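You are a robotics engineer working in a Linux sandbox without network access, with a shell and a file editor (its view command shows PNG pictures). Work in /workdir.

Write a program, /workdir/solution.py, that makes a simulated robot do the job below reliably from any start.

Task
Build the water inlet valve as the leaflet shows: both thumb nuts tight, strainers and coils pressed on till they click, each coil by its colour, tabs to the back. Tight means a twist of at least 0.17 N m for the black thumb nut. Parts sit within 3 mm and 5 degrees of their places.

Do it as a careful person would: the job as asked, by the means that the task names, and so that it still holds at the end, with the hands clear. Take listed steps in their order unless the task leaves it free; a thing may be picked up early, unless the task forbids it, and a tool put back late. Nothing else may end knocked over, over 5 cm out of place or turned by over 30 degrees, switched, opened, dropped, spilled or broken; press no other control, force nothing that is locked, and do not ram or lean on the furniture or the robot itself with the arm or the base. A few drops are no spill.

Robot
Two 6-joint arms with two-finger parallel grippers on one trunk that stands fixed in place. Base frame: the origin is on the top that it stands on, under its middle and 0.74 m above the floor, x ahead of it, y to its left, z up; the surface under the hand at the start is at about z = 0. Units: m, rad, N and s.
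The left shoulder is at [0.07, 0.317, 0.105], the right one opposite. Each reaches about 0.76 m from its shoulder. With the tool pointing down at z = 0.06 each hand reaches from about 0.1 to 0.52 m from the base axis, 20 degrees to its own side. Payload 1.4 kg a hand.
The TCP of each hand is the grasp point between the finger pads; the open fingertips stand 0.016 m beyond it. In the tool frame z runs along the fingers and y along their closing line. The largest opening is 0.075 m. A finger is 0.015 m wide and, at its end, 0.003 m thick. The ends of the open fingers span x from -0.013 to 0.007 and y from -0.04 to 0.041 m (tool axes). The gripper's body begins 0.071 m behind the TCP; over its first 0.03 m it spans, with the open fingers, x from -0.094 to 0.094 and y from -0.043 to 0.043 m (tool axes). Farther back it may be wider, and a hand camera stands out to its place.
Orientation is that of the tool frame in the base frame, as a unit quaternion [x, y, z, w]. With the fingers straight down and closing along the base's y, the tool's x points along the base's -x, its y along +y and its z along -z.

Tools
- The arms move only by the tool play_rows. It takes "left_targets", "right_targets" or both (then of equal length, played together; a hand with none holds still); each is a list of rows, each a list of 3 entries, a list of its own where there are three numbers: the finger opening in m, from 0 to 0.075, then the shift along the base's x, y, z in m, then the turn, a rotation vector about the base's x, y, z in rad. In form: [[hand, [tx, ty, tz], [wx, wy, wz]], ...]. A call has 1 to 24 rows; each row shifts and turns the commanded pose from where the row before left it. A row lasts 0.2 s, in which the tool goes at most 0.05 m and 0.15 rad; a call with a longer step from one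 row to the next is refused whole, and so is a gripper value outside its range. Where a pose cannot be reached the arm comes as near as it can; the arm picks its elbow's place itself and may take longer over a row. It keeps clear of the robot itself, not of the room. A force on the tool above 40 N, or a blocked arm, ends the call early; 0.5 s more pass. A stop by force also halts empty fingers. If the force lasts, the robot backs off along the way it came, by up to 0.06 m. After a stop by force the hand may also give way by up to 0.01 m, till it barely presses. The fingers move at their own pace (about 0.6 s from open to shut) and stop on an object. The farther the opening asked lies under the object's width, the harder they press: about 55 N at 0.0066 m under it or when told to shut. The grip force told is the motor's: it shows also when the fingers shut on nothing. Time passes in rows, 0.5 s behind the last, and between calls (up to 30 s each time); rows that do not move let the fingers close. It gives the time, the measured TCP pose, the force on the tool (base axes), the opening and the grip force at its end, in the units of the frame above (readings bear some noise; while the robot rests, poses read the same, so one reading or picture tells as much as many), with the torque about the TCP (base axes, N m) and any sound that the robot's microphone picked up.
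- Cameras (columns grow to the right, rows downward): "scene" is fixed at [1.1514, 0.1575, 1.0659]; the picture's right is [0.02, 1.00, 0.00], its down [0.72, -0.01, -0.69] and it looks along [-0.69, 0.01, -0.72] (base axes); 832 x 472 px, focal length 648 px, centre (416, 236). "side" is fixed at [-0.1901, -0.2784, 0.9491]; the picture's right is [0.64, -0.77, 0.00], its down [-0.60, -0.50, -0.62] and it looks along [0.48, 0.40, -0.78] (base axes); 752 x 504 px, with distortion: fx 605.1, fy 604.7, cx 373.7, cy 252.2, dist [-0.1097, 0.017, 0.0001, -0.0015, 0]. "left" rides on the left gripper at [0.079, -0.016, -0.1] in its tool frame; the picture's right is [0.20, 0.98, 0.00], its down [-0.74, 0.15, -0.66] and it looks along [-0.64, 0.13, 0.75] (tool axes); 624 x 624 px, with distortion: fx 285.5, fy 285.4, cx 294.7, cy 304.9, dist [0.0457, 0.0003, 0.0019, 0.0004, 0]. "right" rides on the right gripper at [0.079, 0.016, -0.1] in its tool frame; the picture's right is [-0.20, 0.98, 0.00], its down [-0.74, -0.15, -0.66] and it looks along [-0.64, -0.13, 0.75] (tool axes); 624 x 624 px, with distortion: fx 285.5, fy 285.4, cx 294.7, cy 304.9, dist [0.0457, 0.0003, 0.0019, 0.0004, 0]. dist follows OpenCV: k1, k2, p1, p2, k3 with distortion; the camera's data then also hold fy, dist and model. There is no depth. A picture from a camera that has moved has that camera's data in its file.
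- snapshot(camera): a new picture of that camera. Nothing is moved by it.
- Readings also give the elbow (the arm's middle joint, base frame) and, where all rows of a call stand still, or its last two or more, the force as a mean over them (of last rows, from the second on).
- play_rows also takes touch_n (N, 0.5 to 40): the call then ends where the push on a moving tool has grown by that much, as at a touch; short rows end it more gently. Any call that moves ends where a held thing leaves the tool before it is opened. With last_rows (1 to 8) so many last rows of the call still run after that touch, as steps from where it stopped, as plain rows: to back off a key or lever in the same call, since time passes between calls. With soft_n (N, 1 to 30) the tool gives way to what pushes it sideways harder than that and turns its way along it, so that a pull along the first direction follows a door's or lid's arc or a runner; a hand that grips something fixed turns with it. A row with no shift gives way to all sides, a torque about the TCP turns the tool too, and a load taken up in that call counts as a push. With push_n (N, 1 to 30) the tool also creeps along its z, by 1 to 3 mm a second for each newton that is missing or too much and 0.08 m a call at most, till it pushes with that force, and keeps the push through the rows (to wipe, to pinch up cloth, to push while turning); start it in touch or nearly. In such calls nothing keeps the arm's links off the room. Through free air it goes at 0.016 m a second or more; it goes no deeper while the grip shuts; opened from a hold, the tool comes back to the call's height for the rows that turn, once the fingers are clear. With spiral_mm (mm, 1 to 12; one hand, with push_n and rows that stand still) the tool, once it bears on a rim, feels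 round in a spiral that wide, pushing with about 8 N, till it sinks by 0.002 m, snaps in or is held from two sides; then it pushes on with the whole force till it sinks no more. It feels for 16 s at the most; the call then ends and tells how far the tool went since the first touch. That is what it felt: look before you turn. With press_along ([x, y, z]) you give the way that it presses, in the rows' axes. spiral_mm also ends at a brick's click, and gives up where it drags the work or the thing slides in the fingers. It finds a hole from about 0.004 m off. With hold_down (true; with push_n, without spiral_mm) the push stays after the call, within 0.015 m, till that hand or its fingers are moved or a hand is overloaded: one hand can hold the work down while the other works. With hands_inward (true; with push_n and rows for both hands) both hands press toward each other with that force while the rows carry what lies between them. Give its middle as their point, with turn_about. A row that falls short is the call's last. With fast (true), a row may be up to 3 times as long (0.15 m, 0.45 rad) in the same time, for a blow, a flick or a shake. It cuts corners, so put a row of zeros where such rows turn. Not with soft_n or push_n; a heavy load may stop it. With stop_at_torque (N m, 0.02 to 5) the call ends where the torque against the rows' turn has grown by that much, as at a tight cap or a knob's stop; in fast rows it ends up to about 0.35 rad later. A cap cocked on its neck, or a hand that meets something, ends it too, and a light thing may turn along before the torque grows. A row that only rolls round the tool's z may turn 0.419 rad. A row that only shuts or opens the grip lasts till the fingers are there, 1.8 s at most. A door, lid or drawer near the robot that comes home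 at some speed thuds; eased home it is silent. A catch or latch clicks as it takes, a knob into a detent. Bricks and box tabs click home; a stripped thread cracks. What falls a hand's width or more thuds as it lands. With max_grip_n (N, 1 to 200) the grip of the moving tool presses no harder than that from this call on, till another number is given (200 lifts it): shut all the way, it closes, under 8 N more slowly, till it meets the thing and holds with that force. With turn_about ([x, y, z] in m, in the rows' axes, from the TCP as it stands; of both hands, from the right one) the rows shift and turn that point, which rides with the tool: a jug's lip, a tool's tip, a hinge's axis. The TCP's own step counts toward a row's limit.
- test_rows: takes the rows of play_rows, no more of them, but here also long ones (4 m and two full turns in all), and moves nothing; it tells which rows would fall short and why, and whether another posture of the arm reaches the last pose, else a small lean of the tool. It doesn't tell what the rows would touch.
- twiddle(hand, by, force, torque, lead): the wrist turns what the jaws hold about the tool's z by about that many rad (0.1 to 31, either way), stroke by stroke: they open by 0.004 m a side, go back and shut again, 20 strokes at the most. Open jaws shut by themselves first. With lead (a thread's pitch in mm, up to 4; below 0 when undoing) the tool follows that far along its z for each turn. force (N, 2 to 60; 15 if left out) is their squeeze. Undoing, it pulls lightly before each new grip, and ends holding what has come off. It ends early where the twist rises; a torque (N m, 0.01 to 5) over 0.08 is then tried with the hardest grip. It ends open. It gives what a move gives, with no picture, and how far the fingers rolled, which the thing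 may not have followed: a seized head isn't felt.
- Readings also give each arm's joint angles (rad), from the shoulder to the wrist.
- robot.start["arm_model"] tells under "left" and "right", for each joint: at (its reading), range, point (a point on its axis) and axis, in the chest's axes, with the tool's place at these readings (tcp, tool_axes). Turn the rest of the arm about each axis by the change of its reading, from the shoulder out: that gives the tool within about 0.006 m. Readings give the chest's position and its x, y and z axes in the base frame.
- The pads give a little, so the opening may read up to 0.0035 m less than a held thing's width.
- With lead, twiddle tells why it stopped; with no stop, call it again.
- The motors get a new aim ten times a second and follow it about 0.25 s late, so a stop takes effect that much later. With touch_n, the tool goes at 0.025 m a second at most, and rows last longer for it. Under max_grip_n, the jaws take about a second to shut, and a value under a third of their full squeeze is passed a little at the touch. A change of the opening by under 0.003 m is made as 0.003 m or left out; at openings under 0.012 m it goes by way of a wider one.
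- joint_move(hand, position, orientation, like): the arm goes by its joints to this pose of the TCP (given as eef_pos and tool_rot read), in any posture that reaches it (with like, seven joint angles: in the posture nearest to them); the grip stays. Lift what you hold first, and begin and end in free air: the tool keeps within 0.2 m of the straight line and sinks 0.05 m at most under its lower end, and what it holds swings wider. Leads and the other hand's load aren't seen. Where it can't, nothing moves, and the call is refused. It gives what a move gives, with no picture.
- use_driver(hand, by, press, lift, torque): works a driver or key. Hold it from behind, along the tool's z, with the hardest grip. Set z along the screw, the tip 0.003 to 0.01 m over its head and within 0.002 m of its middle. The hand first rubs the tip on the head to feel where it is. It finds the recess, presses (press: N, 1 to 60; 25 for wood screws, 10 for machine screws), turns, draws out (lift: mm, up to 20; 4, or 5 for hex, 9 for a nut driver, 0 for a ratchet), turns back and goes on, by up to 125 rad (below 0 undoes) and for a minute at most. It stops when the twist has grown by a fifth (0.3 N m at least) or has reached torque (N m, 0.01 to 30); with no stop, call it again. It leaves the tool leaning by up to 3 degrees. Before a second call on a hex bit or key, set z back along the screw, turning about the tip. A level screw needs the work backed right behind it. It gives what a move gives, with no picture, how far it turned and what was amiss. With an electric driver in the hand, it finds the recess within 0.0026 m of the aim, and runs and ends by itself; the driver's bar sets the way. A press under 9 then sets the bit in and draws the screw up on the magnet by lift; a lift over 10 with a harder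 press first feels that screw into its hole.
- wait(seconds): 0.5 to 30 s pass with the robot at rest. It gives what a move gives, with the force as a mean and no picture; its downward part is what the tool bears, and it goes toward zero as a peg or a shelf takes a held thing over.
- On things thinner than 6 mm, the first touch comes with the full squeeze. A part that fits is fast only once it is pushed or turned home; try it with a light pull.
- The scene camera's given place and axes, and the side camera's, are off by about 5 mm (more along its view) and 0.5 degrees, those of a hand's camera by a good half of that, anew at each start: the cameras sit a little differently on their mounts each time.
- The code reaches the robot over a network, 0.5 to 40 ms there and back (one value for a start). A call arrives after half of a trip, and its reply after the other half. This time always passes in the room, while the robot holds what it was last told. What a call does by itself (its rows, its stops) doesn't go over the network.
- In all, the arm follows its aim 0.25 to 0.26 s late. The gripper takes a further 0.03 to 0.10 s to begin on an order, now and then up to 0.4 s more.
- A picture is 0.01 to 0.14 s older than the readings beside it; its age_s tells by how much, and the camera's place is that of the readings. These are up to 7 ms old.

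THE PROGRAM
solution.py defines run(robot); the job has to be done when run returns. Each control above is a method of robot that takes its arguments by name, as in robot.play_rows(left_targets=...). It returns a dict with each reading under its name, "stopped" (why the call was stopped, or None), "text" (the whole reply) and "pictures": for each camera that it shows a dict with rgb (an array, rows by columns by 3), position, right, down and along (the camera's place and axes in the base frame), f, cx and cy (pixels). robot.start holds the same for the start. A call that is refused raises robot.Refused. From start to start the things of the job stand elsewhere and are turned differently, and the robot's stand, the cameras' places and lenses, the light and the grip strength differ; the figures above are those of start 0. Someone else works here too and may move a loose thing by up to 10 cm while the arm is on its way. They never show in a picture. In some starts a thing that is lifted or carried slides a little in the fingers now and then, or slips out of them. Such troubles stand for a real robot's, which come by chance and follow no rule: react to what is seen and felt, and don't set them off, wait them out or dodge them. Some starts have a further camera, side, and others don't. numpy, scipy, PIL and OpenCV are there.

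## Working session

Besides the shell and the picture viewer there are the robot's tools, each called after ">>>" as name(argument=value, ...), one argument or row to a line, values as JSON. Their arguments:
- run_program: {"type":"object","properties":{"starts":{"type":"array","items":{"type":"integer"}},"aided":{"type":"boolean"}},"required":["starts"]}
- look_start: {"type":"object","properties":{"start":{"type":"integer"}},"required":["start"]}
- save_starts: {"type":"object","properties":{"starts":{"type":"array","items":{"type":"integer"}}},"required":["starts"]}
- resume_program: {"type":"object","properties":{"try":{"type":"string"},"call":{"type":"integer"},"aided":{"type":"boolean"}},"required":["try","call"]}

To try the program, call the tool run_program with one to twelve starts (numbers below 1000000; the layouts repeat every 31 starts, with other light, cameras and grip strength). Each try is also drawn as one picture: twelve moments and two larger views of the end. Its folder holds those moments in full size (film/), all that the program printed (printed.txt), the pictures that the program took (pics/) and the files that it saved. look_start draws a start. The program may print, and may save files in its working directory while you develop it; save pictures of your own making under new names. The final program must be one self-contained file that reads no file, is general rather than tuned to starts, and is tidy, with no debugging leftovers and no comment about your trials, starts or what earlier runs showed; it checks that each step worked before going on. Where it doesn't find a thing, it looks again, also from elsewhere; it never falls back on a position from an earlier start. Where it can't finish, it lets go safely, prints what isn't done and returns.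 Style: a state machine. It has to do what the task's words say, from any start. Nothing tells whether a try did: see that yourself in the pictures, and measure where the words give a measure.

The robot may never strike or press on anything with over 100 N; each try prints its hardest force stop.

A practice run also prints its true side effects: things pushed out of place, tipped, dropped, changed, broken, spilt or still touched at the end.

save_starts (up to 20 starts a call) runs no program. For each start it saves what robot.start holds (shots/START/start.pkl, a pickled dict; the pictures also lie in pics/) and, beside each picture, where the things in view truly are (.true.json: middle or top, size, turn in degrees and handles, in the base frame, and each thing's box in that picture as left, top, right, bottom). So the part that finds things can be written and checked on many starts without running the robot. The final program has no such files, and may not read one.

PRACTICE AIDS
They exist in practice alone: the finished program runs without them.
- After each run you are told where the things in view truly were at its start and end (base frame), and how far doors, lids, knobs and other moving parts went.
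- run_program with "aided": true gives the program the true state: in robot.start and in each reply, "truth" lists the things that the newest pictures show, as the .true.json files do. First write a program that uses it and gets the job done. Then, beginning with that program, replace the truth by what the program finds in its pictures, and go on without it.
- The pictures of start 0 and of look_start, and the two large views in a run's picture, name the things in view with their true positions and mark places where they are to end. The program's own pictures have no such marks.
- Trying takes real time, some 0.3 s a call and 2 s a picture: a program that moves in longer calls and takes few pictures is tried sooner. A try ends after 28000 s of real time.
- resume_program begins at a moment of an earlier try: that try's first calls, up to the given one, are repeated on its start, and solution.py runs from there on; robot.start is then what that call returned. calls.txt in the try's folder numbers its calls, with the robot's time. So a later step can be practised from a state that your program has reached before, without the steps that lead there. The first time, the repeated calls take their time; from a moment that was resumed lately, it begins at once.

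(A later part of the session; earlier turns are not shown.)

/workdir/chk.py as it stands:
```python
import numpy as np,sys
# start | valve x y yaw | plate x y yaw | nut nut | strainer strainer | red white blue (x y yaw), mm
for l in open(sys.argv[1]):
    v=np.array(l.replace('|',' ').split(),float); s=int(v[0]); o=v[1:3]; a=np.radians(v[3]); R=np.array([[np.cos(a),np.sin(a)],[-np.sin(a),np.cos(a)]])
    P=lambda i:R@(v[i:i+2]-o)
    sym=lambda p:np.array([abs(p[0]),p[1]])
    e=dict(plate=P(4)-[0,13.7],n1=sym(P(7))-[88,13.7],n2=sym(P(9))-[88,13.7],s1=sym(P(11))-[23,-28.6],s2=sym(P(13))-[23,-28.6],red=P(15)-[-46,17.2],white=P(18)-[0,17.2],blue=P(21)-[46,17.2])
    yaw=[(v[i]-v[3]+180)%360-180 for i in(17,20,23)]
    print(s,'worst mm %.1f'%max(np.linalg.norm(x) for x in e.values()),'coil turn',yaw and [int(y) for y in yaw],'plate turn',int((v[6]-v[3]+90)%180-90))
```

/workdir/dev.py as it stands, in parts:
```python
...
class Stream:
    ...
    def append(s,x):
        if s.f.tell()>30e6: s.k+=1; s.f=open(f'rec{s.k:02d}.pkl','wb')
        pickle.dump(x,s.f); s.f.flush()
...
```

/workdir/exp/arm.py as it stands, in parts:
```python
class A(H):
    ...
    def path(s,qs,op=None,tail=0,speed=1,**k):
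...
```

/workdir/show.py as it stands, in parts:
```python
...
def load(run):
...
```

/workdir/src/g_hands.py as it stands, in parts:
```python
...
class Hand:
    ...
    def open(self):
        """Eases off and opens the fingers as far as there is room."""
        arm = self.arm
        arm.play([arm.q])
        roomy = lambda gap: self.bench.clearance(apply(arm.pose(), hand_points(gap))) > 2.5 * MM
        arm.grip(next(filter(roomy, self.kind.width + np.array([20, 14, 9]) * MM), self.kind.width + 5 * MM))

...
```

View /workdir/runs/058_start1014/film.png

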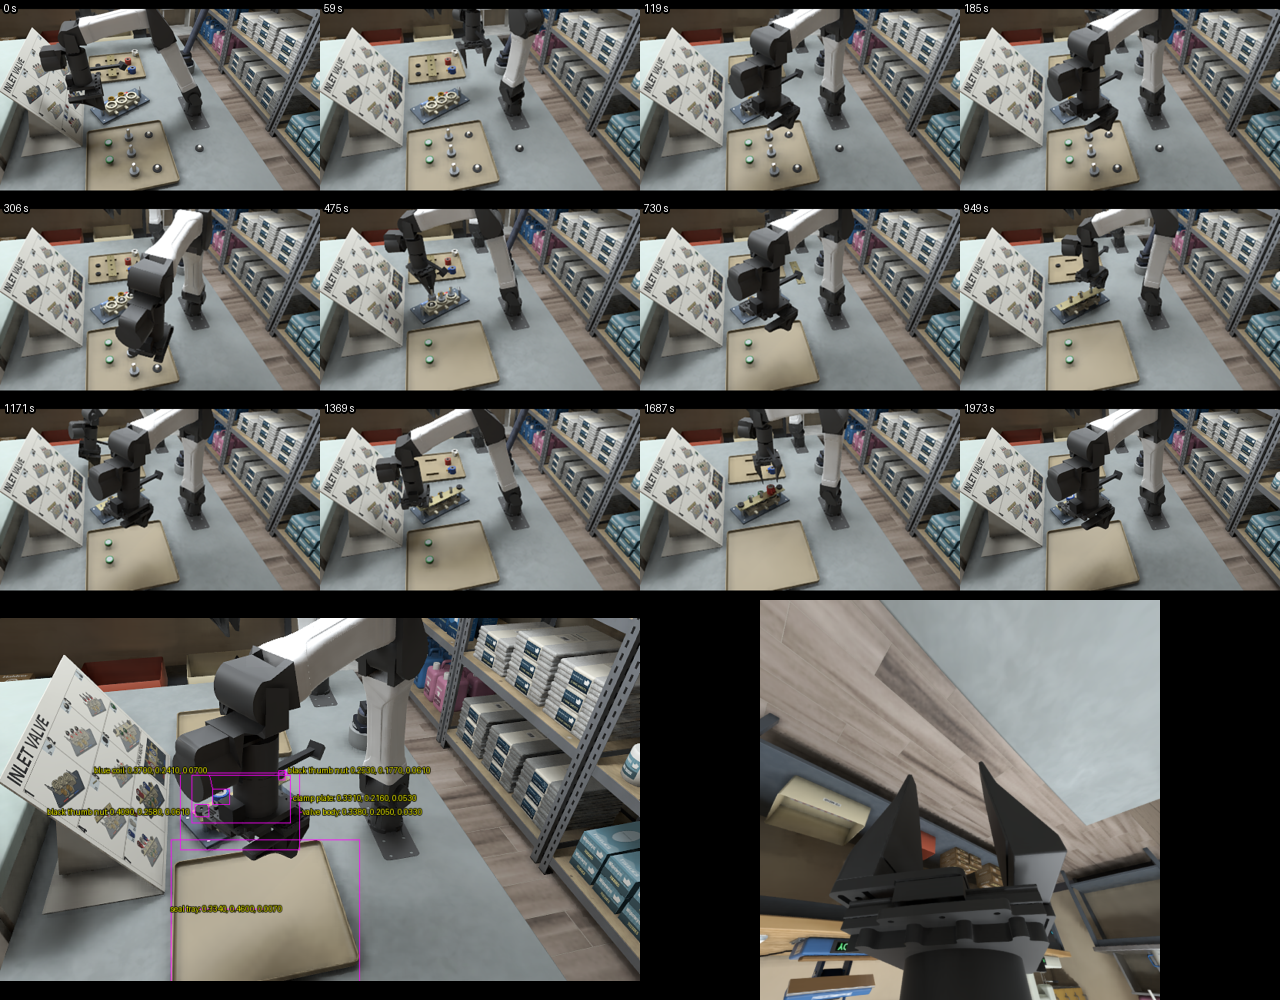

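>>> run_program(
  starts=[1024,1025,1026,1027,1028,1029,1030,1031,1032,1033,1034,1035],
)

```text
start 1024: the program ran to its end; ended at 1651 s after 1087 calls; force stops 0; side effects: none; picture: runs/059_start1024/film.png
truly, at the start (base frame, m): valve body middle [0.25, 0.189, 0.033], turned -158.0 degrees; diaphragm middle [0.108, 0.482, 0.007], turned -140.0 degrees; guide tube middle [0.326, 0.53, 0.027], turned -90.0 degrees; diaphragm middle [0.233, 0.564, 0.011], turned 136.0 degrees; guide tube middle [0.326, 0.46, 0.027], turned -90.0 degrees; diaphragm middle [0.256, 0.39, 0.011], turned -90.0 degrees; guide tube middle [0.326, 0.39, 0.027], turned -90.0 degrees; clamp plate middle [0.354, -0.1, 0.018], turned -90.0 degrees; black thumb nut middle [0.421, -0.04, 0.011], turned -90.0 degrees; strainer middle [0.396, 0.475, 0.013], turned -90.0 degrees; black thumb nut middle [0.421, -0.12, 0.011], turned -90.0 degrees; strainer middle [0.396, 0.405, 0.013], turned -90.0 degrees; red coil middle [0.26, -0.1, 0.019], turned -90.0 degrees; white coil middle [0.259, -0.209, 0.019], turned 111.0 degrees; blue coil middle [0.26, -0.028, 0.019], turned -90.0 degrees; valve leaflet middle [0.587, 0.201, 0.133], turned -91.0 degrees
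truly, at the end (base frame, m): valve body middle [0.249, 0.189, 0.033], turned -158.0 degrees; diaphragm middle [0.254, 0.176, 0.04], turned 81.0 degrees; guide tube middle [0.211, 0.159, 0.06], turned 158.0 degrees; diaphragm middle [0.212, 0.158, 0.04], turned -22.0 degrees; guide tube middle [0.255, 0.176, 0.06], turned 173.0 degrees; diaphragm middle [0.298, 0.192, 0.04], turned 173.0 degrees; guide tube middle [0.297, 0.194, 0.06], turned -170.0 degrees; clamp plate middle [0.254, 0.176, 0.053], turned 22.0 degrees; black thumb nut middle [0.336, 0.209, 0.061], turned 112.0 degrees; strainer middle [0.217, 0.207, 0.034], turned -98.0 degrees; black thumb nut middle [0.173, 0.143, 0.061], turned -120.0 degrees; strainer middle [0.26, 0.224, 0.034], turned -99.0 degrees; red coil middle [0.299, 0.19, 0.07], turned -157.0 degrees; white coil middle [0.256, 0.173, 0.07], turned -158.0 degrees; blue coil middle [0.213, 0.155, 0.07], turned -157.0 degrees; seal tray middle [0.334, 0.46, 0.007], turned -90.0 degrees
Setback: the diaphragm is no longer where it was.
A nut is tight: its twist reads 0.51 N m.
A nut is tight: its twist reads 0.48 N m.
The valve is built.

start 1025: the program ran to its end; ended at 2296 s after 1801 calls; force stops 1, the hardest at 40 N; side effects: none; picture: runs/059_start1025/film.png
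truly, at the start (base frame, m): valve body middle [0.261, -0.078, 0.033], turned 34.0 degrees; diaphragm middle [0.161, 0.357, 0.007], turned -80.0 degrees; guide tube middle [0.276, 0.28, 0.027], turned -90.0 degrees; diaphragm middle [0.208, 0.379, 0.007], turned 167.0 degrees; guide tube middle [0.276, 0.21, 0.027], turned -90.0 degrees; diaphragm middle [0.206, 0.14, 0.011], turned -90.0 degrees; guide tube middle [0.276, 0.14, 0.027], turned -90.0 degrees; clamp plate middle [0.304, -0.35, 0.018], turned -90.0 degrees; black thumb nut middle [0.371, -0.29, 0.011], turned -90.0 degrees; strainer middle [0.346, 0.225, 0.013], turned -90.0 degrees; black thumb nut middle [0.371, -0.37, 0.011], turned -90.0 degrees; strainer middle [0.346, 0.155, 0.013], turned -90.0 degrees; red coil middle [0.149, -0.4, 0.02], turned 150.0 degrees; white coil middle [0.222, -0.447, 0.019], turned -108.0 degrees; blue coil middle [0.21, -0.278, 0.019], turned -90.0 degrees; coil tray middle [0.284, -0.35, 0.008], turned -90.0 degrees
truly, at the end (base frame, m): valve body middle [0.219, -0.058, 0.033], turned 15.0 degrees; diaphragm middle [0.26, -0.032, 0.04], turned 143.0 degrees; guide tube middle [0.258, -0.032, 0.06], turned -138.0 degrees; diaphragm middle [0.214, -0.044, 0.04], turned 81.0 degrees; guide tube middle [0.215, -0.045, 0.06], turned -120.0 degrees; diaphragm middle [0.171, -0.057, 0.04], turned -159.0 degrees; guide tube middle [0.17, -0.056, 0.06], turned -163.0 degrees; clamp plate middle [0.214, -0.045, 0.053], turned 15.0 degrees; black thumb nut middle [0.13, -0.067, 0.066], turned 92.0 degrees; strainer middle [0.346, 0.225, 0.013], turned -90.0 degrees; black thumb nut middle [0.371, -0.37, 0.011], turned -90.0 degrees; strainer middle [0.346, 0.155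, 0.013], turned -90.0 degrees; red coil middle [0.149, -0.4, 0.02], turned 150.0 degrees; white coil middle [0.222, -0.447, 0.019], turned -108.0 degrees; blue coil middle [0.21, -0.278, 0.019], turned -90.0 degrees; coil tray middle [0.284, -0.35, 0.008], turned -90.0 degrees
Setback: the diaphragm at +46 mm stops short.
Setback: the diaphragm at +46 mm stops short.
Setback: the thumb nut slipped out of the fingers.
Setback: the thumb nut slipped out of the fingers.
Setback: the thumb nut slipped out of the fingers.
Setback: the thumb nut slipped out of the fingers.
Setback: the thumb nut slipped out of the fingers.
Setback: the thumb nut slipped out of the fingers.
Setback: the thumb nut slipped out of the fingers.
Setback: the thumb nut slipped out of the fingers.
Setback: the thumb nut slipped out of the fingers.
Setback: the thumb nut slipped out of the fingers.
Setback: the thumb nut slipped out of the fingers.
Not done: thumb nut at -88 mm, thumb nut at +88 mm, strainer at -23 mm, strainer at +23 mm, red coil at -46 mm, white coil at +0 mm, blue coil at +46 mm.

start 1026: the program ran to its end; ended at 1609 s after 1069 calls; force stops 0; side effects: none; picture: runs/059_start1026/film.png
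truly, at the start (base frame, m): valve body middle [0.323, 0.203, 0.033], turned -145.0 degrees; diaphragm middle [0.249, 0.568, 0.011], turned -16.0 degrees; guide tube middle [0.326, 0.53, 0.027], turned -90.0 degrees; diaphragm middle [0.105, 0.505, 0.007], turned 49.0 degrees; guide tube middle [0.326, 0.46, 0.027], turned -90.0 degrees; diaphragm middle [0.256, 0.39, 0.011], turned -90.0 degrees; guide tube middle [0.326, 0.39, 0.027], turned -90.0 degrees; clamp plate middle [0.354, -0.1, 0.018], turned -90.0 degrees; black thumb nut middle [0.421, -0.04, 0.011], turned -90.0 degrees; strainer middle [0.396, 0.475, 0.013], turned -90.0 degrees; black thumb nut middle [0.421, -0.12, 0.011], turned -90.0 degrees; strainer middle [0.396, 0.405, 0.013], turned -90.0 degrees; red coil middle [0.218, -0.11, 0.02], turned 106.0 degrees; white coil middle [0.269, -0.178, 0.019], turned 135.0 degrees; blue coil middle [0.259, -0.028, 0.019], turned -90.0 degrees; seal tray middle [0.334, 0.46, 0.007], turned -90.0 degrees
truly, at the end (base frame, m): valve body middle [0.323, 0.203, 0.033], turned -144.0 degrees; diaphragm middle [0.294, 0.165, 0.04], turned -160.0 degrees; guide tube middle [0.293, 0.166, 0.06], turned 171.0 degrees; guide tube middle [0.33, 0.192, 0.06], turned -173.0 degrees; diaphragm middle [0.368, 0.219, 0.04], turned -174.0 degrees; guide tube middle [0.368, 0.219, 0.06], turned -159.0 degrees; clamp plate middle [0.33, 0.192, 0.053], turned 36.0 degrees; black thumb nut middle [0.402, 0.243, 0.061], turned -66.0 degrees; strainer middle [0.287, 0.213, 0.034], turned -129.0 degrees; black thumb nut middle [0.259, 0.141, 0.061], turned -15.0 degrees; strainer middle [0.325, 0.24, 0.034], turned -84.0 degrees; red coil middle [0.37, 0.216, 0.07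], turned -145.0 degrees; white coil middle [0.333, 0.189, 0.07], turned -144.0 degrees; blue coil middle [0.295, 0.162, 0.07], turned -144.0 degrees; seal tray middle [0.334, 0.46, 0.007], turned -90.0 degrees; coil tray middle [0.334, -0.1, 0.008], turned -90.0 degrees
A nut is tight: its twist reads 0.49 N m.
A nut is tight: its twist reads 0.46 N m.
The valve is built.

start 1027: the program ran to its end; ended at 1622 s after 1103 calls; force stops 0; side effects: none; picture: runs/059_start1027/film.png
truly, at the start (base frame, m): valve body middle [0.271, 0.192, 0.033], turned 5.0 degrees; diaphragm middle [0.137, 0.639, 0.007], turned 152.0 degrees; guide tube middle [0.326, 0.53, 0.027], turned -90.0 degrees; diaphragm middle [0.238, 0.548, 0.011], turned -157.0 degrees; guide tube middle [0.326, 0.46, 0.027], turned -90.0 degrees; diaphragm middle [0.256, 0.39, 0.011], turned -90.0 degrees; guide tube middle [0.326, 0.39, 0.027], turned -90.0 degrees; clamp plate middle [0.354, -0.1, 0.018], turned -90.0 degrees; black thumb nut middle [0.421, -0.04, 0.011], turned -90.0 degrees; strainer middle [0.396, 0.475, 0.013], turned -90.0 degrees; black thumb nut middle [0.421, -0.12, 0.011], turned -90.0 degrees; strainer middle [0.396, 0.405, 0.013], turned -90.0 degrees; red coil middle [0.228, -0.091, 0.019], turned -60.0 degrees; white coil middle [0.247, -0.151, 0.019], turned 116.0 degrees; blue coil middle [0.26, -0.028, 0.019], turned -90.0 degrees; seal tray middle [0.334, 0.46, 0.007], turned -90.0 degrees
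truly, at the end (base frame, m): valve body middle [0.271, 0.193, 0.033], turned 6.0 degrees; diaphragm middle [0.315, 0.212, 0.04], turned -8.0 degrees; guide tube middle [0.315, 0.211, 0.06], turned 141.0 degrees; guide tube middle [0.269, 0.206, 0.06], turned 156.0 degrees; diaphragm middle [0.224, 0.202, 0.04], turned 156.0 degrees; guide tube middle [0.223, 0.202, 0.06], turned 171.0 degrees; clamp plate middle [0.268, 0.206, 0.053], turned 6.0 degrees; black thumb nut middle [0.182, 0.198, 0.061], turned 102.0 degrees; strainer middle [0.296, 0.166, 0.034], turned 97.0 degrees; black thumb nut middle [0.357, 0.215, 0.061], turned -48.0 degrees; strainer middle [0.251, 0.161, 0.034], turned 97.0 degrees; red coil middle [0.223, 0.205, 0.07], turned 6.0 degrees; white coil middle [0.269, 0.21, 0.07], turned 6.0 degrees; blue coil middle [0.315, 0.215, 0.07], turned 6.0 degrees; seal tray middle [0.334, 0.46, 0.007], turned -90.0 degrees; coil tray middle [0.334, -0.1, 0.008], turned -90.0 degrees
A nut is tight: its twist reads 0.47 N m.
A nut is tight: its twist reads 0.46 N m.
The valve is built.

start 1028: the program ran to its end; ended at 1758 s after 1200 calls; force stops 0; side effects: none; picture: runs/059_start1028/film.png
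truly, at the start (base frame, m): valve body middle [0.253, 0.169, 0.033], turned -21.0 degrees; diaphragm middle [0.145, 0.628, 0.007], turned 139.0 degrees; guide tube middle [0.326, 0.53, 0.027], turned -90.0 degrees; diaphragm middle [0.257, 0.551, 0.011], turned 29.0 degrees; guide tube middle [0.326, 0.46, 0.027], turned -90.0 degrees; diaphragm middle [0.256, 0.39, 0.011], turned -90.0 degrees; guide tube middle [0.326, 0.39, 0.027], turned -90.0 degrees; clamp plate middle [0.354, -0.1, 0.018], turned -90.0 degrees; black thumb nut middle [0.421, -0.04, 0.011], turned -90.0 degrees; strainer middle [0.396, 0.475, 0.013], turned -90.0 degrees; black thumb nut middle [0.421, -0.12, 0.011], turned -90.0 degrees; strainer middle [0.396, 0.405, 0.013], turned -90.0 degrees; red coil middle [0.251, -0.084, 0.019], turned 123.0 degrees; white coil middle [0.217, -0.183, 0.02], turned 147.0 degrees; blue coil middle [0.259, -0.028, 0.019], turned -90.0 degrees; valve leaflet middle [0.592, 0.195, 0.133], turned -90.0 degrees
truly, at the end (base frame, m): valve body middle [0.253, 0.169, 0.033], turned -21.0 degrees; diaphragm middle [0.301, 0.165, 0.04], turned -48.0 degrees; guide tube middle [0.3, 0.165, 0.06], turned 114.0 degrees; diaphragm middle [0.258, 0.181, 0.04], turned -127.0 degrees; guide tube middle [0.258, 0.182, 0.06], turned 130.0 degrees; diaphragm middle [0.215, 0.198, 0.04], turned 129.0 degrees; guide tube middle [0.215, 0.198, 0.06], turned 145.0 degrees; clamp plate middle [0.258, 0.181, 0.053], turned -21.0 degrees; black thumb nut middle [0.176, 0.214, 0.061], turned 56.0 degrees; strainer middle [0.264, 0.133, 0.034], turned 68.0 degrees; black thumb nut middle [0.34, 0.15, 0.061], turned -76.0 degrees; strainer middle [0.221, 0.15, 0.034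], turned 68.0 degrees; red coil middle [0.216, 0.202, 0.07], turned -21.0 degrees; white coil middle [0.259, 0.185, 0.07], turned -22.0 degrees; blue coil middle [0.302, 0.168, 0.07], turned -21.0 degrees; seal tray middle [0.334, 0.46, 0.007], turned -90.0 degrees
Setback: the diaphragm is no longer where it was.
A nut is tight: its twist reads 0.51 N m.
A nut is tight: its twist reads 0.47 N m.
The valve is built.

start 1029: the program ran to its end; ended at 1703 s after 1190 calls; force stops 0; side effects: none; picture: runs/059_start1029/film.png
truly, at the start (base frame, m): valve body middle [0.303, 0.199, 0.033], turned -7.0 degrees; diaphragm middle [0.092, 0.518, 0.007], turned -26.0 degrees; guide tube middle [0.326, 0.53, 0.027], turned -90.0 degrees; diaphragm middle [0.108, 0.436, 0.007], turned 134.0 degrees; guide tube middle [0.326, 0.46, 0.027], turned -90.0 degrees; diaphragm middle [0.256, 0.39, 0.011], turned -90.0 degrees; guide tube middle [0.326, 0.39, 0.027], turned -90.0 degrees; clamp plate middle [0.354, -0.1, 0.018], turned -90.0 degrees; black thumb nut middle [0.421, -0.04, 0.011], turned -90.0 degrees; strainer middle [0.396, 0.475, 0.013], turned -90.0 degrees; black thumb nut middle [0.421, -0.12, 0.011], turned -90.0 degrees; strainer middle [0.396, 0.405, 0.013], turned -90.0 degrees; red coil middle [0.233, -0.113, 0.019], turned -20.0 degrees; white coil middle [0.221, -0.206, 0.019], turned 139.0 degrees; blue coil middle [0.26, -0.028, 0.019], turned -90.0 degrees; seal tray middle [0.334, 0.46, 0.007], turned -90.0 degrees
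truly, at the end (base frame, m): valve body middle [0.303, 0.2, 0.033], turned -7.0 degrees; diaphragm middle [0.305, 0.214, 0.04], turned 149.0 degrees; guide tube middle [0.35, 0.209, 0.06], turned 130.0 degrees; diaphragm middle [0.26, 0.219, 0.04], turned -52.0 degrees; guide tube middle [0.304, 0.214, 0.06], turned 146.0 degrees; diaphragm middle [0.35, 0.208, 0.04], turned 128.0 degrees; guide tube middle [0.258, 0.219, 0.06], turned 160.0 degrees; clamp plate middle [0.304, 0.214, 0.053], turned -7.0 degrees; black thumb nut middle [0.217, 0.224, 0.061], turned 72.0 degrees; strainer middle [0.322, 0.169, 0.034], turned 100.0 degrees; black thumb nut middle [0.392, 0.204, 0.061], turned -44.0 degrees; strainer middle [0.277, 0.174, 0.034], turned 100.0 degrees; red coil middle [0.259, 0.223, 0.07], turned -6.0 degrees; white coil middle [0.305, 0.218, 0.07], turned -7.0 degrees; blue coil middle [0.351, 0.212, 0.07], turned -6.0 degrees; seal tray middle [0.334, 0.46, 0.007], turned -90.0 degrees
Setback: the diaphragm is no longer where it was.
A nut is tight: its twist reads 0.46 N m.
A nut is tight: its twist reads 0.48 N m.
The valve is built.

start 1030: the program ran to its end; ended at 1914 s after 1257 calls; force stops 0; side effects: none; picture: runs/059_start1030/film.png
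truly, at the start (base frame, m): valve body middle [0.262, 0.178, 0.033], turned 43.0 degrees; diaphragm middle [0.182, 0.491, 0.007], turned 10.0 degrees; guide tube middle [0.326, 0.53, 0.027], turned -90.0 degrees; diaphragm middle [0.264, 0.561, 0.011], turned 10.0 degrees; guide tube middle [0.326, 0.46, 0.027], turned -90.0 degrees; diaphragm middle [0.256, 0.39, 0.011], turned -90.0 degrees; guide tube middle [0.326, 0.39, 0.027], turned -90.0 degrees; clamp plate middle [0.354, -0.1, 0.018], turned -90.0 degrees; black thumb nut middle [0.421, -0.04, 0.011], turned -90.0 degrees; strainer middle [0.396, 0.475, 0.013], turned -90.0 degrees; black thumb nut middle [0.421, -0.12, 0.011], turned -90.0 degrees; strainer middle [0.396, 0.405, 0.013], turned -90.0 degrees; red coil middle [0.26, -0.1, 0.019], turned -90.0 degrees; white coil middle [0.223, -0.192, 0.019], turned 26.0 degrees; blue coil middle [0.26, -0.028, 0.019], turned -90.0 degrees; coil tray middle [0.334, -0.1, 0.008], turned -90.0 degrees
truly, at the end (base frame, m): valve body middle [0.261, 0.179, 0.033], turned 43.0 degrees; diaphragm middle [0.251, 0.19, 0.04], turned -37.0 degrees; guide tube middle [0.284, 0.221, 0.06], turned 178.0 degrees; diaphragm middle [0.284, 0.22, 0.04], turned -127.0 degrees; guide tube middle [0.251, 0.189, 0.06], turned -167.0 degrees; diaphragm middle [0.218, 0.157, 0.04], turned -166.0 degrees; guide tube middle [0.217, 0.158, 0.06], turned -148.0 degrees; clamp plate middle [0.251, 0.189, 0.053], turned 43.0 degrees; black thumb nut middle [0.187, 0.129, 0.061], turned 127.0 degrees; strainer middle [0.297, 0.174, 0.034], turned 135.0 degrees; black thumb nut middle [0.315, 0.25, 0.061], turned -100.0 degrees; strainer middle [0.264, 0.142, 0.034], turned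 134.0 degrees; red coil middle [0.215, 0.16, 0.07], turned 44.0 degrees; white coil middle [0.249, 0.192, 0.07], turned 43.0 degrees; blue coil middle [0.282, 0.223, 0.07], turned 43.0 degrees; seal tray middle [0.334, 0.46, 0.007], turned -90.0 degrees
Setback: the clamp plate slipped out of the fingers.
A nut is tight: its twist reads 0.47 N m.
A nut is tight: its twist reads 0.49 N m.
Setback: the white coil slipped out of the fingers.
The valve is built.

start 1031: the program ran to its end; ended at 1739 s after 1124 calls; force stops 0; side effects: none; picture: runs/059_start1031/film.png
truly, at the start (base frame, m): valve body middle [0.251, -0.08, 0.033], turned -149.0 degrees; diaphragm middle [0.163, 0.375, 0.007], turned 108.0 degrees; guide tube middle [0.276, 0.28, 0.027], turned -90.0 degrees; diaphragm middle [0.206, 0.21, 0.011], turned -90.0 degrees; guide tube middle [0.276, 0.21, 0.027], turned -90.0 degrees; diaphragm middle [0.206, 0.14, 0.011], turned -90.0 degrees; guide tube middle [0.276, 0.14, 0.027], turned -90.0 degrees; clamp plate middle [0.298, -0.345, 0.018], turned -88.0 degrees; black thumb nut middle [0.363, -0.283, 0.011], turned -88.0 degrees; strainer middle [0.346, 0.225, 0.013], turned -90.0 degrees; black thumb nut middle [0.366, -0.363, 0.011], turned -88.0 degrees; strainer middle [0.346, 0.155, 0.013], turned -90.0 degrees; red coil middle [0.2, -0.368, 0.019], turned -61.0 degrees; white coil middle [0.206, -0.421, 0.019], turned -88.0 degrees; blue coil middle [0.201, -0.277, 0.019], turned -88.0 degrees; coil tray middle [0.278, -0.346, 0.008], turned -88.0 degrees
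truly, at the end (base frame, m): valve body middle [0.251, -0.08, 0.033], turned -149.0 degrees; diaphragm middle [0.218, -0.116, 0.04], turned 20.0 degrees; guide tube middle [0.219, -0.116, 0.06], turned -133.0 degrees; diaphragm middle [0.259, -0.092, 0.04], turned -73.0 degrees; guide tube middle [0.258, -0.093, 0.06], turned -76.0 degrees; diaphragm middle [0.297, -0.069, 0.04], turned -148.0 degrees; guide tube middle [0.297, -0.068, 0.06], turned -73.0 degrees; clamp plate middle [0.257, -0.092, 0.053], turned 31.0 degrees; black thumb nut middle [0.334, -0.047, 0.061], turned -83.0 degrees; strainer middle [0.216, -0.067, 0.034], turned -28.0 degrees; black thumb nut middle [0.183, -0.138, 0.061], turned 100.0 degrees; strainer middle [0.256, -0.044, 0.034], turned -28.0 degrees; red coil middle [0.299, -0.071, 0.07], turned -148.0 degrees; white coil middle [0.26, -0.095, 0.07], turned -149.0 degrees; blue coil middle [0.221, -0.119, 0.07], turned -149.0 degrees; coil tray middle [0.278, -0.346, 0.008], turned -88.0 degrees
Setback: the guide tube is no longer where it was.
A nut is tight: its twist reads 0.47 N m.
A nut is tight: its twist reads 0.46 N m.
The valve is built.

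start 1032: the program ran to its end; ended at 1979 s after 1898 calls; force stops 0; side effects: none; picture: runs/059_start1032/film.png
truly, at the start (base frame, m): valve body middle [0.232, -0.053, 0.033], turned 178.0 degrees; diaphragm middle [0.121, 0.362, 0.007], turned 71.0 degrees; guide tube middle [0.276, 0.28, 0.027], turned -90.0 degrees; diaphragm middle [0.109, 0.186, 0.007], turned -159.0 degrees; guide tube middle [0.276, 0.21, 0.027], turned -90.0 degrees; diaphragm middle [0.206, 0.14, 0.011], turned -90.0 degrees; guide tube middle [0.276, 0.14, 0.027], turned -90.0 degrees; clamp plate middle [0.304, -0.35, 0.018], turned -90.0 degrees; black thumb nut middle [0.371, -0.29, 0.011], turned -90.0 degrees; strainer middle [0.346, 0.225, 0.013], turned -90.0 degrees; black thumb nut middle [0.371, -0.37, 0.011], turned -90.0 degrees; strainer middle [0.346, 0.155, 0.013], turned -90.0 degrees; red coil middle [0.208, -0.378, 0.019], turned -126.0 degrees; white coil middle [0.226, -0.453, 0.019], turned 125.0 degrees; blue coil middle [0.21, -0.278, 0.019], turned -90.0 degrees; coil tray middle [0.284, -0.35, 0.008], turned -90.0 degrees
truly, at the end (base frame, m): valve body middle [0.231, -0.053, 0.033], turned 178.0 degrees; diaphragm middle [0.186, -0.066, 0.04], turned 79.0 degrees; guide tube middle [0.185, -0.066, 0.06], turned 133.0 degrees; diaphragm middle [0.231, -0.067, 0.04], turned -146.0 degrees; guide tube middle [0.23, -0.067, 0.06], turned -61.0 degrees; diaphragm middle [0.277, -0.07, 0.04], turned -152.0 degrees; guide tube middle [0.276, -0.069, 0.06], turned 178.0 degrees; clamp plate middle [0.231, -0.067, 0.053], turned -2.0 degrees; black thumb nut middle [0.319, -0.071, 0.061], turned -115.0 degrees; strainer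 middle [0.21, -0.024, 0.034], turned -62.0 degrees; black thumb nut middle [0.143, -0.064, 0.061], turned 63.0 degrees; strainer middle [0.256, -0.025, 0.034], turned -121.0 degrees; red coil middle [0.277, -0.073, 0.07], turned 178.0 degrees; white coil middle [0.231, -0.071, 0.07], turned 178.0 degrees; blue coil middle [0.185, -0.069, 0.07], turned 178.0 degrees; coil tray middle [0.284, -0.35, 0.008], turned -90.0 degrees
Setback: the left arm was stopped on its way.
A nut is tight: its twist reads 0.46 N m.
A nut is tight: its twist reads 0.48 N m.
The valve is built.

start 1033: the program ran to its end; ended at 1831 s after 1262 calls; force stops 0; side effects: none; picture: runs/059_start1033/film.png
truly, at the start (base frame, m): valve body middle [0.339, 0.162, 0.033], turned 22.0 degrees; diaphragm middle [0.236, 0.45, 0.011], turned 163.0 degrees; guide tube middle [0.326, 0.53, 0.027], turned -90.0 degrees; diaphragm middle [0.109, 0.61, 0.007], turned 53.0 degrees; guide tube middle [0.326, 0.46, 0.027], turned -90.0 degrees; diaphragm middle [0.256, 0.39, 0.011], turned -90.0 degrees; guide tube middle [0.326, 0.39, 0.027], turned -90.0 degrees; clamp plate middle [0.354, -0.1, 0.018], turned -90.0 degrees; black thumb nut middle [0.421, -0.04, 0.011], turned -90.0 degrees; strainer middle [0.396, 0.475, 0.013], turned -90.0 degrees; black thumb nut middle [0.421, -0.12, 0.011], turned -90.0 degrees; strainer middle [0.396, 0.405, 0.013], turned -90.0 degrees; red coil middle [0.249, -0.132, 0.019], turned 169.0 degrees; white coil middle [0.274, -0.206, 0.019], turned -38.0 degrees; blue coil middle [0.26, -0.028, 0.019], turned -90.0 degrees; seal tray middle [0.334, 0.46, 0.007], turned -90.0 degrees
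truly, at the end (base frame, m): valve body middle [0.338, 0.162, 0.033], turned 22.0 degrees; diaphragm middle [0.333, 0.176, 0.04], turned 52.0 degrees; guide tube middle [0.375, 0.193, 0.06], turned 143.0 degrees; diaphragm middle [0.376, 0.192, 0.04], turned -103.0 degrees; guide tube middle [0.333, 0.175, 0.06], turned 174.0 degrees; diaphragm middle [0.29, 0.157, 0.04], turned 175.0 degrees; guide tube middle [0.29, 0.158, 0.06], turned -171.0 degrees; clamp plate middle [0.332, 0.175, 0.053], turned 22.0 degrees; black thumb nut middle [0.252, 0.142, 0.061], turned -64.0 degrees; strainer middle [0.371, 0.144, 0.034], turned 129.0 degrees; black thumb nut middle [0.414, 0.209, 0.061], turned -120.0 degrees; strainer middle [0.328, 0.127, 0.034], turned 129.0 degrees; red coil middle [0.289, 0.161, 0.07], turned 23.0 degrees; white coil middle [0.332, 0.179, 0.07], turned 23.0 degrees; blue coil middle [0.374, 0.196, 0.07], turned 22.0 degrees; seal tray middle [0.334, 0.46, 0.007], turned -90.0 degrees
Setback: the guide tube is no longer where it was.
A nut is tight: its twist reads 0.50 N m.
A nut is tight: its twist reads 0.47 N m.
Setback: the white coil slipped out of the fingers.
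The valve is built.

start 1034: the program ran to its end; ended at 1588 s after 1051 calls; force stops 0; side effects: none; picture: runs/059_start1034/film.png
truly, at the start (base frame, m): valve body middle [0.241, 0.197, 0.033], turned 24.0 degrees; diaphragm middle [0.223, 0.528, 0.011], turned -143.0 degrees; guide tube middle [0.326, 0.53, 0.027], turned -90.0 degrees; diaphragm middle [0.256, 0.46, 0.011], turned -90.0 degrees; guide tube middle [0.326, 0.46, 0.027], turned -90.0 degrees; diaphragm middle [0.256, 0.39, 0.011], turned -90.0 degrees; guide tube middle [0.326, 0.39, 0.027], turned -90.0 degrees; clamp plate middle [0.354, -0.1, 0.018], turned -90.0 degrees; black thumb nut middle [0.421, -0.04, 0.011], turned -90.0 degrees; strainer middle [0.396, 0.475, 0.013], turned -90.0 degrees; black thumb nut middle [0.421, -0.12, 0.011], turned -90.0 degrees; strainer middle [0.396, 0.405, 0.013], turned -90.0 degrees; red coil middle [0.26, -0.1, 0.019], turned -90.0 degrees; white coil middle [0.26, -0.172, 0.019], turned -90.0 degrees; blue coil middle [0.26, -0.028, 0.019], turned -90.0 degrees; coil tray middle [0.334, -0.1, 0.008], turned -90.0 degrees
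truly, at the end (base frame, m): valve body middle [0.24, 0.198, 0.033], turned 25.0 degrees; diaphragm middle [0.277, 0.229, 0.04], turned 152.0 degrees; guide tube middle [0.276, 0.229, 0.06], turned 159.0 degrees; diaphragm middle [0.235, 0.21, 0.04], turned 160.0 degrees; guide tube middle [0.234, 0.21, 0.06], turned 176.0 degrees; diaphragm middle [0.193, 0.191, 0.04], turned 176.0 degrees; guide tube middle [0.193, 0.191, 0.06], turned -169.0 degrees; clamp plate middle [0.234, 0.209, 0.053], turned 24.0 degrees; black thumb nut middle [0.155, 0.174, 0.061], turned 119.0 degrees; strainer middle [0.273, 0.181, 0.034], turned 116.0 degrees; black thumb nut middle [0.315, 0.247, 0.061], turned -32.0 degrees; strainer middle [0.232, 0.162, 0.034], turned 115.0 degrees; red coil middle [0.191, 0.194, 0.07], turned 25.0 degrees; white coil middle [0.233, 0.213, 0.07], turned 25.0 degrees; blue coil middle [0.275, 0.233, 0.07], turned 25.0 degrees; seal tray middle [0.334, 0.46, 0.007], turned -90.0 degrees
A nut is tight: its twist reads 0.47 N m.
A nut is tight: its twist reads 0.52 N m.
The valve is built.

start 1035: the program ran to its end; ended at 1575 s after 1079 calls; force stops 0; side effects: none; picture: runs/059_start1035/film.png
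truly, at the start (base frame, m): valve body middle [0.317, 0.175, 0.033], turned 16.0 degrees; diaphragm middle [0.245, 0.62, 0.007], turned -95.0 degrees; guide tube middle [0.326, 0.53, 0.027], turned -90.0 degrees; diaphragm middle [0.184, 0.598, 0.007], turned 75.0 degrees; guide tube middle [0.326, 0.46, 0.027], turned -90.0 degrees; diaphragm middle [0.256, 0.39, 0.011], turned -90.0 degrees; guide tube middle [0.326, 0.39, 0.027], turned -90.0 degrees; clamp plate middle [0.354, -0.1, 0.018], turned -90.0 degrees; black thumb nut middle [0.421, -0.04, 0.011], turned -90.0 degrees; strainer middle [0.396, 0.475, 0.013], turned -90.0 degrees; black thumb nut middle [0.421, -0.12, 0.011], turned -90.0 degrees; strainer middle [0.396, 0.405, 0.013], turned -90.0 degrees; red coil middle [0.272, -0.092, 0.019], turned 6.0 degrees; white coil middle [0.232, -0.166, 0.019], turned 96.0 degrees; blue coil middle [0.26, -0.028, 0.019], turned -90.0 degrees; seal tray middle [0.334, 0.46, 0.007], turned -90.0 degrees
truly, at the end (base frame, m): valve body middle [0.317, 0.175, 0.033], turned 16.0 degrees; diaphragm middle [0.357, 0.201, 0.04], turned 115.0 degrees; guide tube middle [0.357, 0.201, 0.06], turned 151.0 degrees; diaphragm middle [0.313, 0.188, 0.04], turned -164.0 degrees; guide tube middle [0.313, 0.189, 0.06], turned 167.0 degrees; diaphragm middle [0.269, 0.175, 0.04], turned 166.0 degrees; guide tube middle [0.269, 0.176, 0.06], turned -178.0 degrees; clamp plate middle [0.313, 0.188, 0.053], turned 16.0 degrees; black thumb nut middle [0.228, 0.164, 0.061], turned -70.0 degrees; strainer middle [0.347, 0.153, 0.034], turned 106.0 degrees; black thumb nut middle [0.397, 0.213, 0.061], turned -127.0 degrees; strainer middle [0.303, 0.141, 0.034],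 turned 106.0 degrees; red coil middle [0.268, 0.179, 0.07], turned 16.0 degrees; white coil middle [0.312, 0.192, 0.07], turned 16.0 degrees; blue coil middle [0.356, 0.204, 0.07], turned 17.0 degrees; seal tray middle [0.334, 0.46, 0.007], turned -90.0 degrees
A nut is tight: its twist reads 0.47 N m.
A nut is tight: its twist reads 0.48 N m.
The valve is built.
```

```bash
cd /workdir; cmp solution.py ds/final_058.py && echo same; cat > ds/end059.txt <<'E'
1024 249 189 -158|254 176 22|336 209 173 143|217 207 260 224|299 190 -157 256 173 -158 213 155 -157
1026 323 203 -144|330 192 36|402 243 259 141|287 213 325 240|370 216 -145 333 189 -144 295 162 -144
1027 271 193 6|268 206 6|182 198 357 215|296 166 251 161|223 205 6 269 210 6 315 215 6
1028 253 169 -21|258 181 -21|176 214 340 150|264 133 221 150|216 202 -21 259 185 -22 302 168 -21
1029 303 200 -7|304 214 -7|217 224 392 204|322 169 277 174|259 223 -6 305 218 -7 351 212 -6
1030 261 179 43|251 189 43|187 129 315 250|297 174 264 142|215 160 44 249 192 43 282 223 43
1031 251 -80 -149|257 -92 31|334 -47 183 -138|216 -67 256 -44|299 -71 -148 260 -95 -149 221 -119 -149
1032 231 -53 178|231 -67 -2|319 -71 143 -64|210 -24 256 -25|277 -73 178 231 -71 178 185 -69 178
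1033 338 162 22|332 175 22|252 142 414 209|371 144 328 127|289 161 23 332 179 23 374 196 22
1034 240 198 25|234 209 24|155 174 315 247|273 181 232 162|191 194 25 233 213 25 275 233 25
1035 317 175 16|313 188 16|228 164 397 213|347 153 303 141|268 179 16 312 192 16 356 204 17
E
python chk.py ds/end059.txt; ls runs/059_start1025/pics | grep png | wc -l; ls runs/059_start1025/pics | sed -n '1,12p'; grep -vE 'play_rows$|test_rows$|joint_move$|snapshot$' runs/059_start1025/calls.txt | head; cat runs/059_start1025/pics/040_*.json
```

```text
same
1024 worst mm 0.9 coil turn [1, 0, 1] plate turn 0
1026 worst mm 1.2 coil turn [-1, 0, 0] plate turn 0
1027 worst mm 1.7 coil turn [0, 0, 0] plate turn 0
1028 worst mm 1.1 coil turn [0, -1, 0] plate turn 0
1029 worst mm 1.1 coil turn [1, 0, 1] plate turn 0
1030 worst mm 1.4 coil turn [1, 0, 0] plate turn 0
1031 worst mm 1.1 coil turn [1, 0, 0] plate turn 0
1032 worst mm 1.4 coil turn [0, 0, 0] plate turn 0
1033 worst mm 1.4 coil turn [1, 1, 0] plate turn 0
1034 worst mm 1.4 coil turn [0, 0, 0] plate turn -1
1035 worst mm 1.0 coil turn [0, 0, 1] plate turn 0
230
000_left.json
000_left.png
000_right.json
000_right.png
000_scene.json
000_scene.png
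000_side.json
000_side.png
020_left.json
020_left.png
024_left.json
024_left.pngcat: 'runs/059_start1025/pics/040_*.json': No such file or directory
```

View /workdir/runs/059_start1025/film.png

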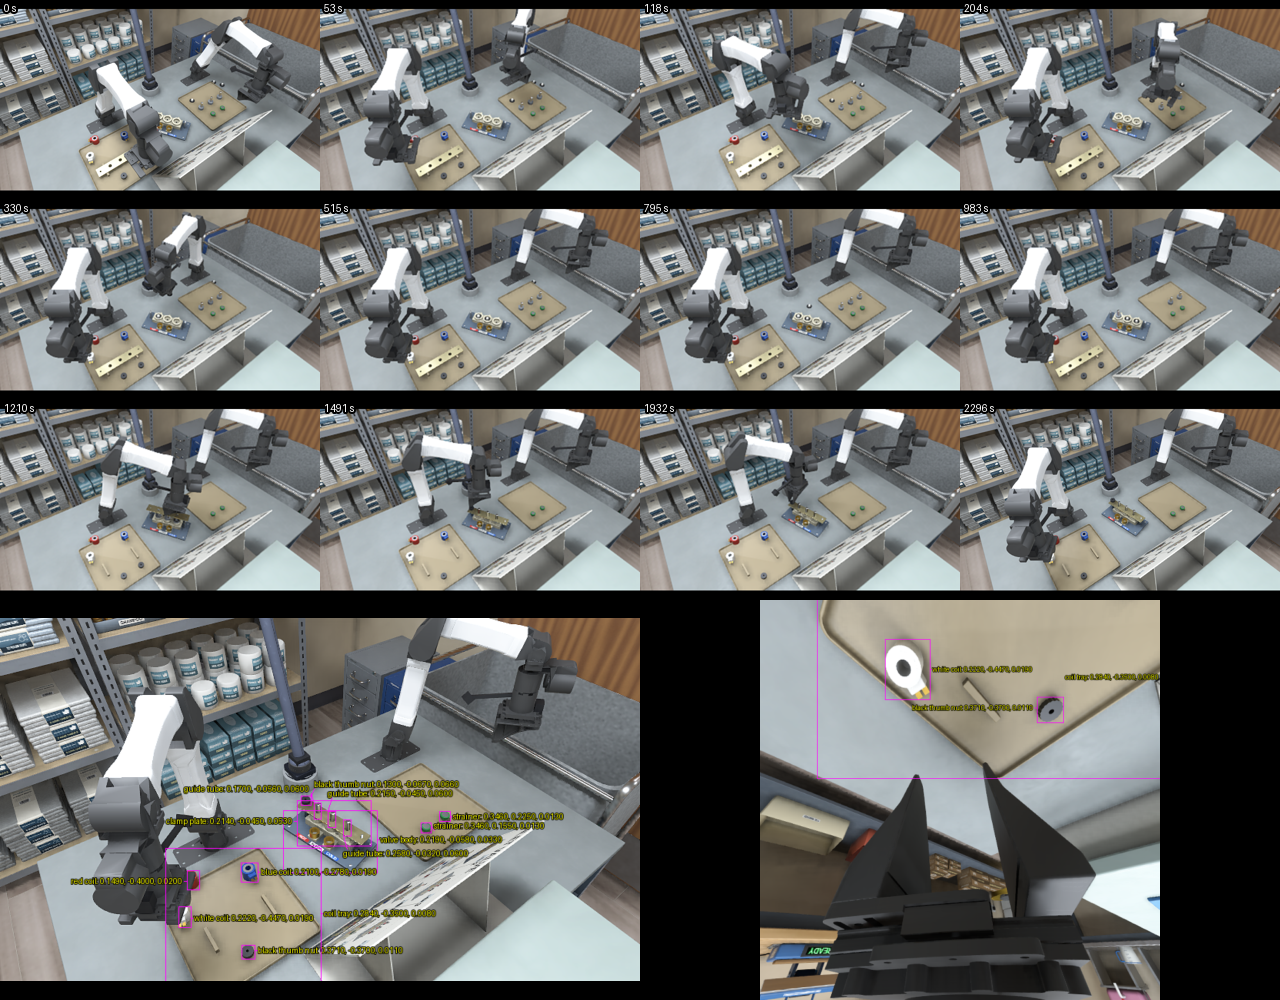

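```bash
cd /workdir && python - <<'E'
import glob,json,os,cv2,numpy as np
d='runs/059_start1025/'
t={int(l.split()[0]):float(l.split()[1]) for l in open(d+'calls.txt')}
fs=sorted(glob.glob(d+'pics/*_right.png'),key=lambda f:int(os.path.basename(f).split('_')[0]))
sel=[]
for f in fs:
    n=int(os.path.basename(f).split('_')[0])
    if n and 1225<t[n]<1640:
        j=json.load(open(f[:-3]+'json')); print(n,t[n],np.round(np.array(j['position'])*1e3),np.round(j['along'],2)); sel.append((n,f))
ims=[]
for n,f in sel[:24]:
    im=cv2.imread(f)[150:450,160:460].copy(); cv2.putText(im,f'{n} {t[n]:.0f}s',(4,18),0,.6,(0,255,255),2); ims.append(im)
while len(ims)%6: ims.append(ims[0]*0)
cv2.imwrite('v/n1025.png',np.vstack([np.hstack(ims[i:i+6]) for i in range(0,len(ims),6)]))
E
sed -n '/    def holding(self/,/^$/p;/    def check_hold(self/,/^$/p;/    def take(self/,/^$/p;/    def open(self/,/^$/p;/    def let_go(self/,/^$/p' src/g_hands.py; grep -n 'ROUND_NUT *=\|^NUT *=' -A1 src/*.py
```

```text
901 1232.0 [ 325. -132.  189.] [-0.24  0.63 -0.74]
909 1243.0 [ 324. -133.  220.] [-0.25  0.63 -0.74]
916 1249.8 [ 331. -273.  163.] [-0.19 -0.61 -0.77]
919 1253.2 [ 332. -267.  141.] [-0.18 -0.62 -0.77]
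930 1267.7 [ 332. -269.  156.] [-0.2  -0.61 -0.76]
934 1270.8 [ 179. -100.  212.] [ 0.6   0.2  -0.77]
943 1280.6 [ 177. -100.  208.] [ 0.6   0.22 -0.77]
947 1285.1 [ 177. -100.  208.] [ 0.6   0.22 -0.77]
950 1288.6 [178. -98. 187.] [ 0.59  0.2  -0.78]
955 1294.3 [ 178. -100.  192.] [ 0.6   0.22 -0.77]
963 1302.6 [179. -99. 196.] [ 0.58  0.2  -0.79]
968 1312.4 [ 350. -371.  161.] [ 0.17  0.64 -0.75]
971 1313.4 [ 344. -374.  135.] [ 0.16  0.64 -0.75]
980 1326.2 [ 344. -374.  151.] [ 0.16  0.63 -0.76]
983 1329.4 [ 206. -198.  201.] [-0.22  0.58 -0.78]
992 1342.3 [ 213. -204.  192.] [-0.23  0.62 -0.75]
1025 1377.1 [ 205. -203.  210.] [-0.23  0.61 -0.76]
1028 1380.3 [ 206. -202.  225.] [-0.23  0.61 -0.76]
1033 1389.6 [ 126. -183.  221.] [ 0.41  0.48 -0.77]
1036 1391.5 [ 124. -184.  197.] [ 0.41  0.48 -0.77]
1047 1406.7 [ 124. -186.  190.] [ 0.42  0.48 -0.77]
1050 1410.1 [ 210. -200.  198.] [-0.23  0.61 -0.76]
1058 1421.6 [ 206. -202.  190.] [-0.22  0.64 -0.73]
1090 1455.0 [ 199. -199.  209.] [-0.2   0.61 -0.76]
1093 1458.4 [ 197. -198.  221.] [-0.2   0.61 -0.76]
1098 1464.1 [ 119. -176.  221.] [ 0.44  0.46 -0.77]
1101 1467.5 [ 116. -174.  195.] [ 0.44  0.46 -0.78]
1114 1484.3 [ 117. -176.  190.] [ 0.45  0.45 -0.77]
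1117 1486.2 [ 200. -196.  199.] [-0.19  0.62 -0.76]
1130 1503.7 [ 199. -197.  191.] [-0.19  0.65 -0.74]
1140 1517.8 [ 198. -197.  192.] [-0.19  0.65 -0.74]
1172 1548.0 [ 191. -195.  214.] [-0.18  0.62 -0.76]
1175 1550.4 [ 192. -192.  220.] [-0.18  0.62 -0.76]
1181 1564.8 [ 113. -168.  221.] [ 0.45  0.45 -0.77]
1184 1572.6 [ 111. -168.  197.] [ 0.45  0.45 -0.77]
1195 1585.2 [ 114. -168.  201.] [ 0.46  0.44 -0.77]
1198 1588.8 [ 195. -188.  201.] [-0.19  0.61 -0.77]
1206 1599.7 [ 199. -195.  191.] [-0.19  0.64 -0.74]
1222 1619.0 [ 199. -195.  191.] [-0.2   0.64 -0.74]
1225 1622.4 [ 199. -195.  192.] [-0.19  0.64 -0.74]
1229 1626.5 [ 199. -195.  192.] [-0.2   0.64 -0.74]
    def take(self, part):
        """Shuts the fingers on the part.  If they meet a wider bit of it, they were too low; if none, too high."""
        arm, kind = self.arm, self.kind
        for _ in range(2):
            before = self.surround(part)
            arm.grip(0.0)
            if abs(arm.gap + MM - kind.width) < (0.6 * kind.width if kind.fallen else 3.5 * MM):
                break
            part.pose = shifted(part.pose, UP * np.sign(arm.gap - kind.width) * 2.5 * MM)
            arm.grip(self.grasp.opening)
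        else:
            raise Setback(f"the fingers did not close on the {kind.name}")
        self.grip_gap = arm.gap
        held = inv(before) @ part.pose
        held[1, 3] -= apply(held, self.pivot)[1]
        if kind is PLATE:
            held[:3, :3] = self.grasp.tool()[:3, :3].T
        self.held = held

    def holding(self):
        return self.held is not None and abs(self.arm.gap - self.grip_gap) < 2.5 * MM

    def check_hold(self):
        if not self.holding():
            raise Setback(f"the {self.kind.name} slipped out of the fingers")

    def open(self):
        """Eases off and opens the fingers as far as there is room."""
        arm = self.arm
        arm.play([arm.q])
        roomy = lambda gap: self.bench.clearance(apply(arm.pose(), hand_points(gap))) > 2.5 * MM
        arm.grip(next(filter(roomy, self.kind.width + np.array([20, 14, 9]) * MM), self.kind.width + 5 * MM))

    def let_go(self):
        self.open()
        self.held = None
        self.arm.anchor()
        self.arm.rise(self.kind.top - self.kind.tips + LOOK, pace=0.3)

src/d_models.py:219:NUT = Kind("thumb nut", nut_shape(), 24.5, 4.5, 13, (65,), 55, fasten="screw", slide=4.0)
src/d_models.py-220-STRAINER = Kind("strainer", strainer_shape(), 24.5, 11.3, 18, (35.2,), 25.8, fasten="press")
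--
src/g_hands.py:10:ROUND_NUT = 35 * MM  # the fingers' opening between strokes
src/g_hands.py-11-LEANS = (0, -0.23, 0.23, -0.46, 0.46, -0.69)Traceback (most recent call last):
  File "<stdin>", line 8, in <module>
KeyError: 1806
```

View /workdir/v/n1025.png

```text
The path /workdir/v/n1025.png does not exist. Please provide a valid path.
```

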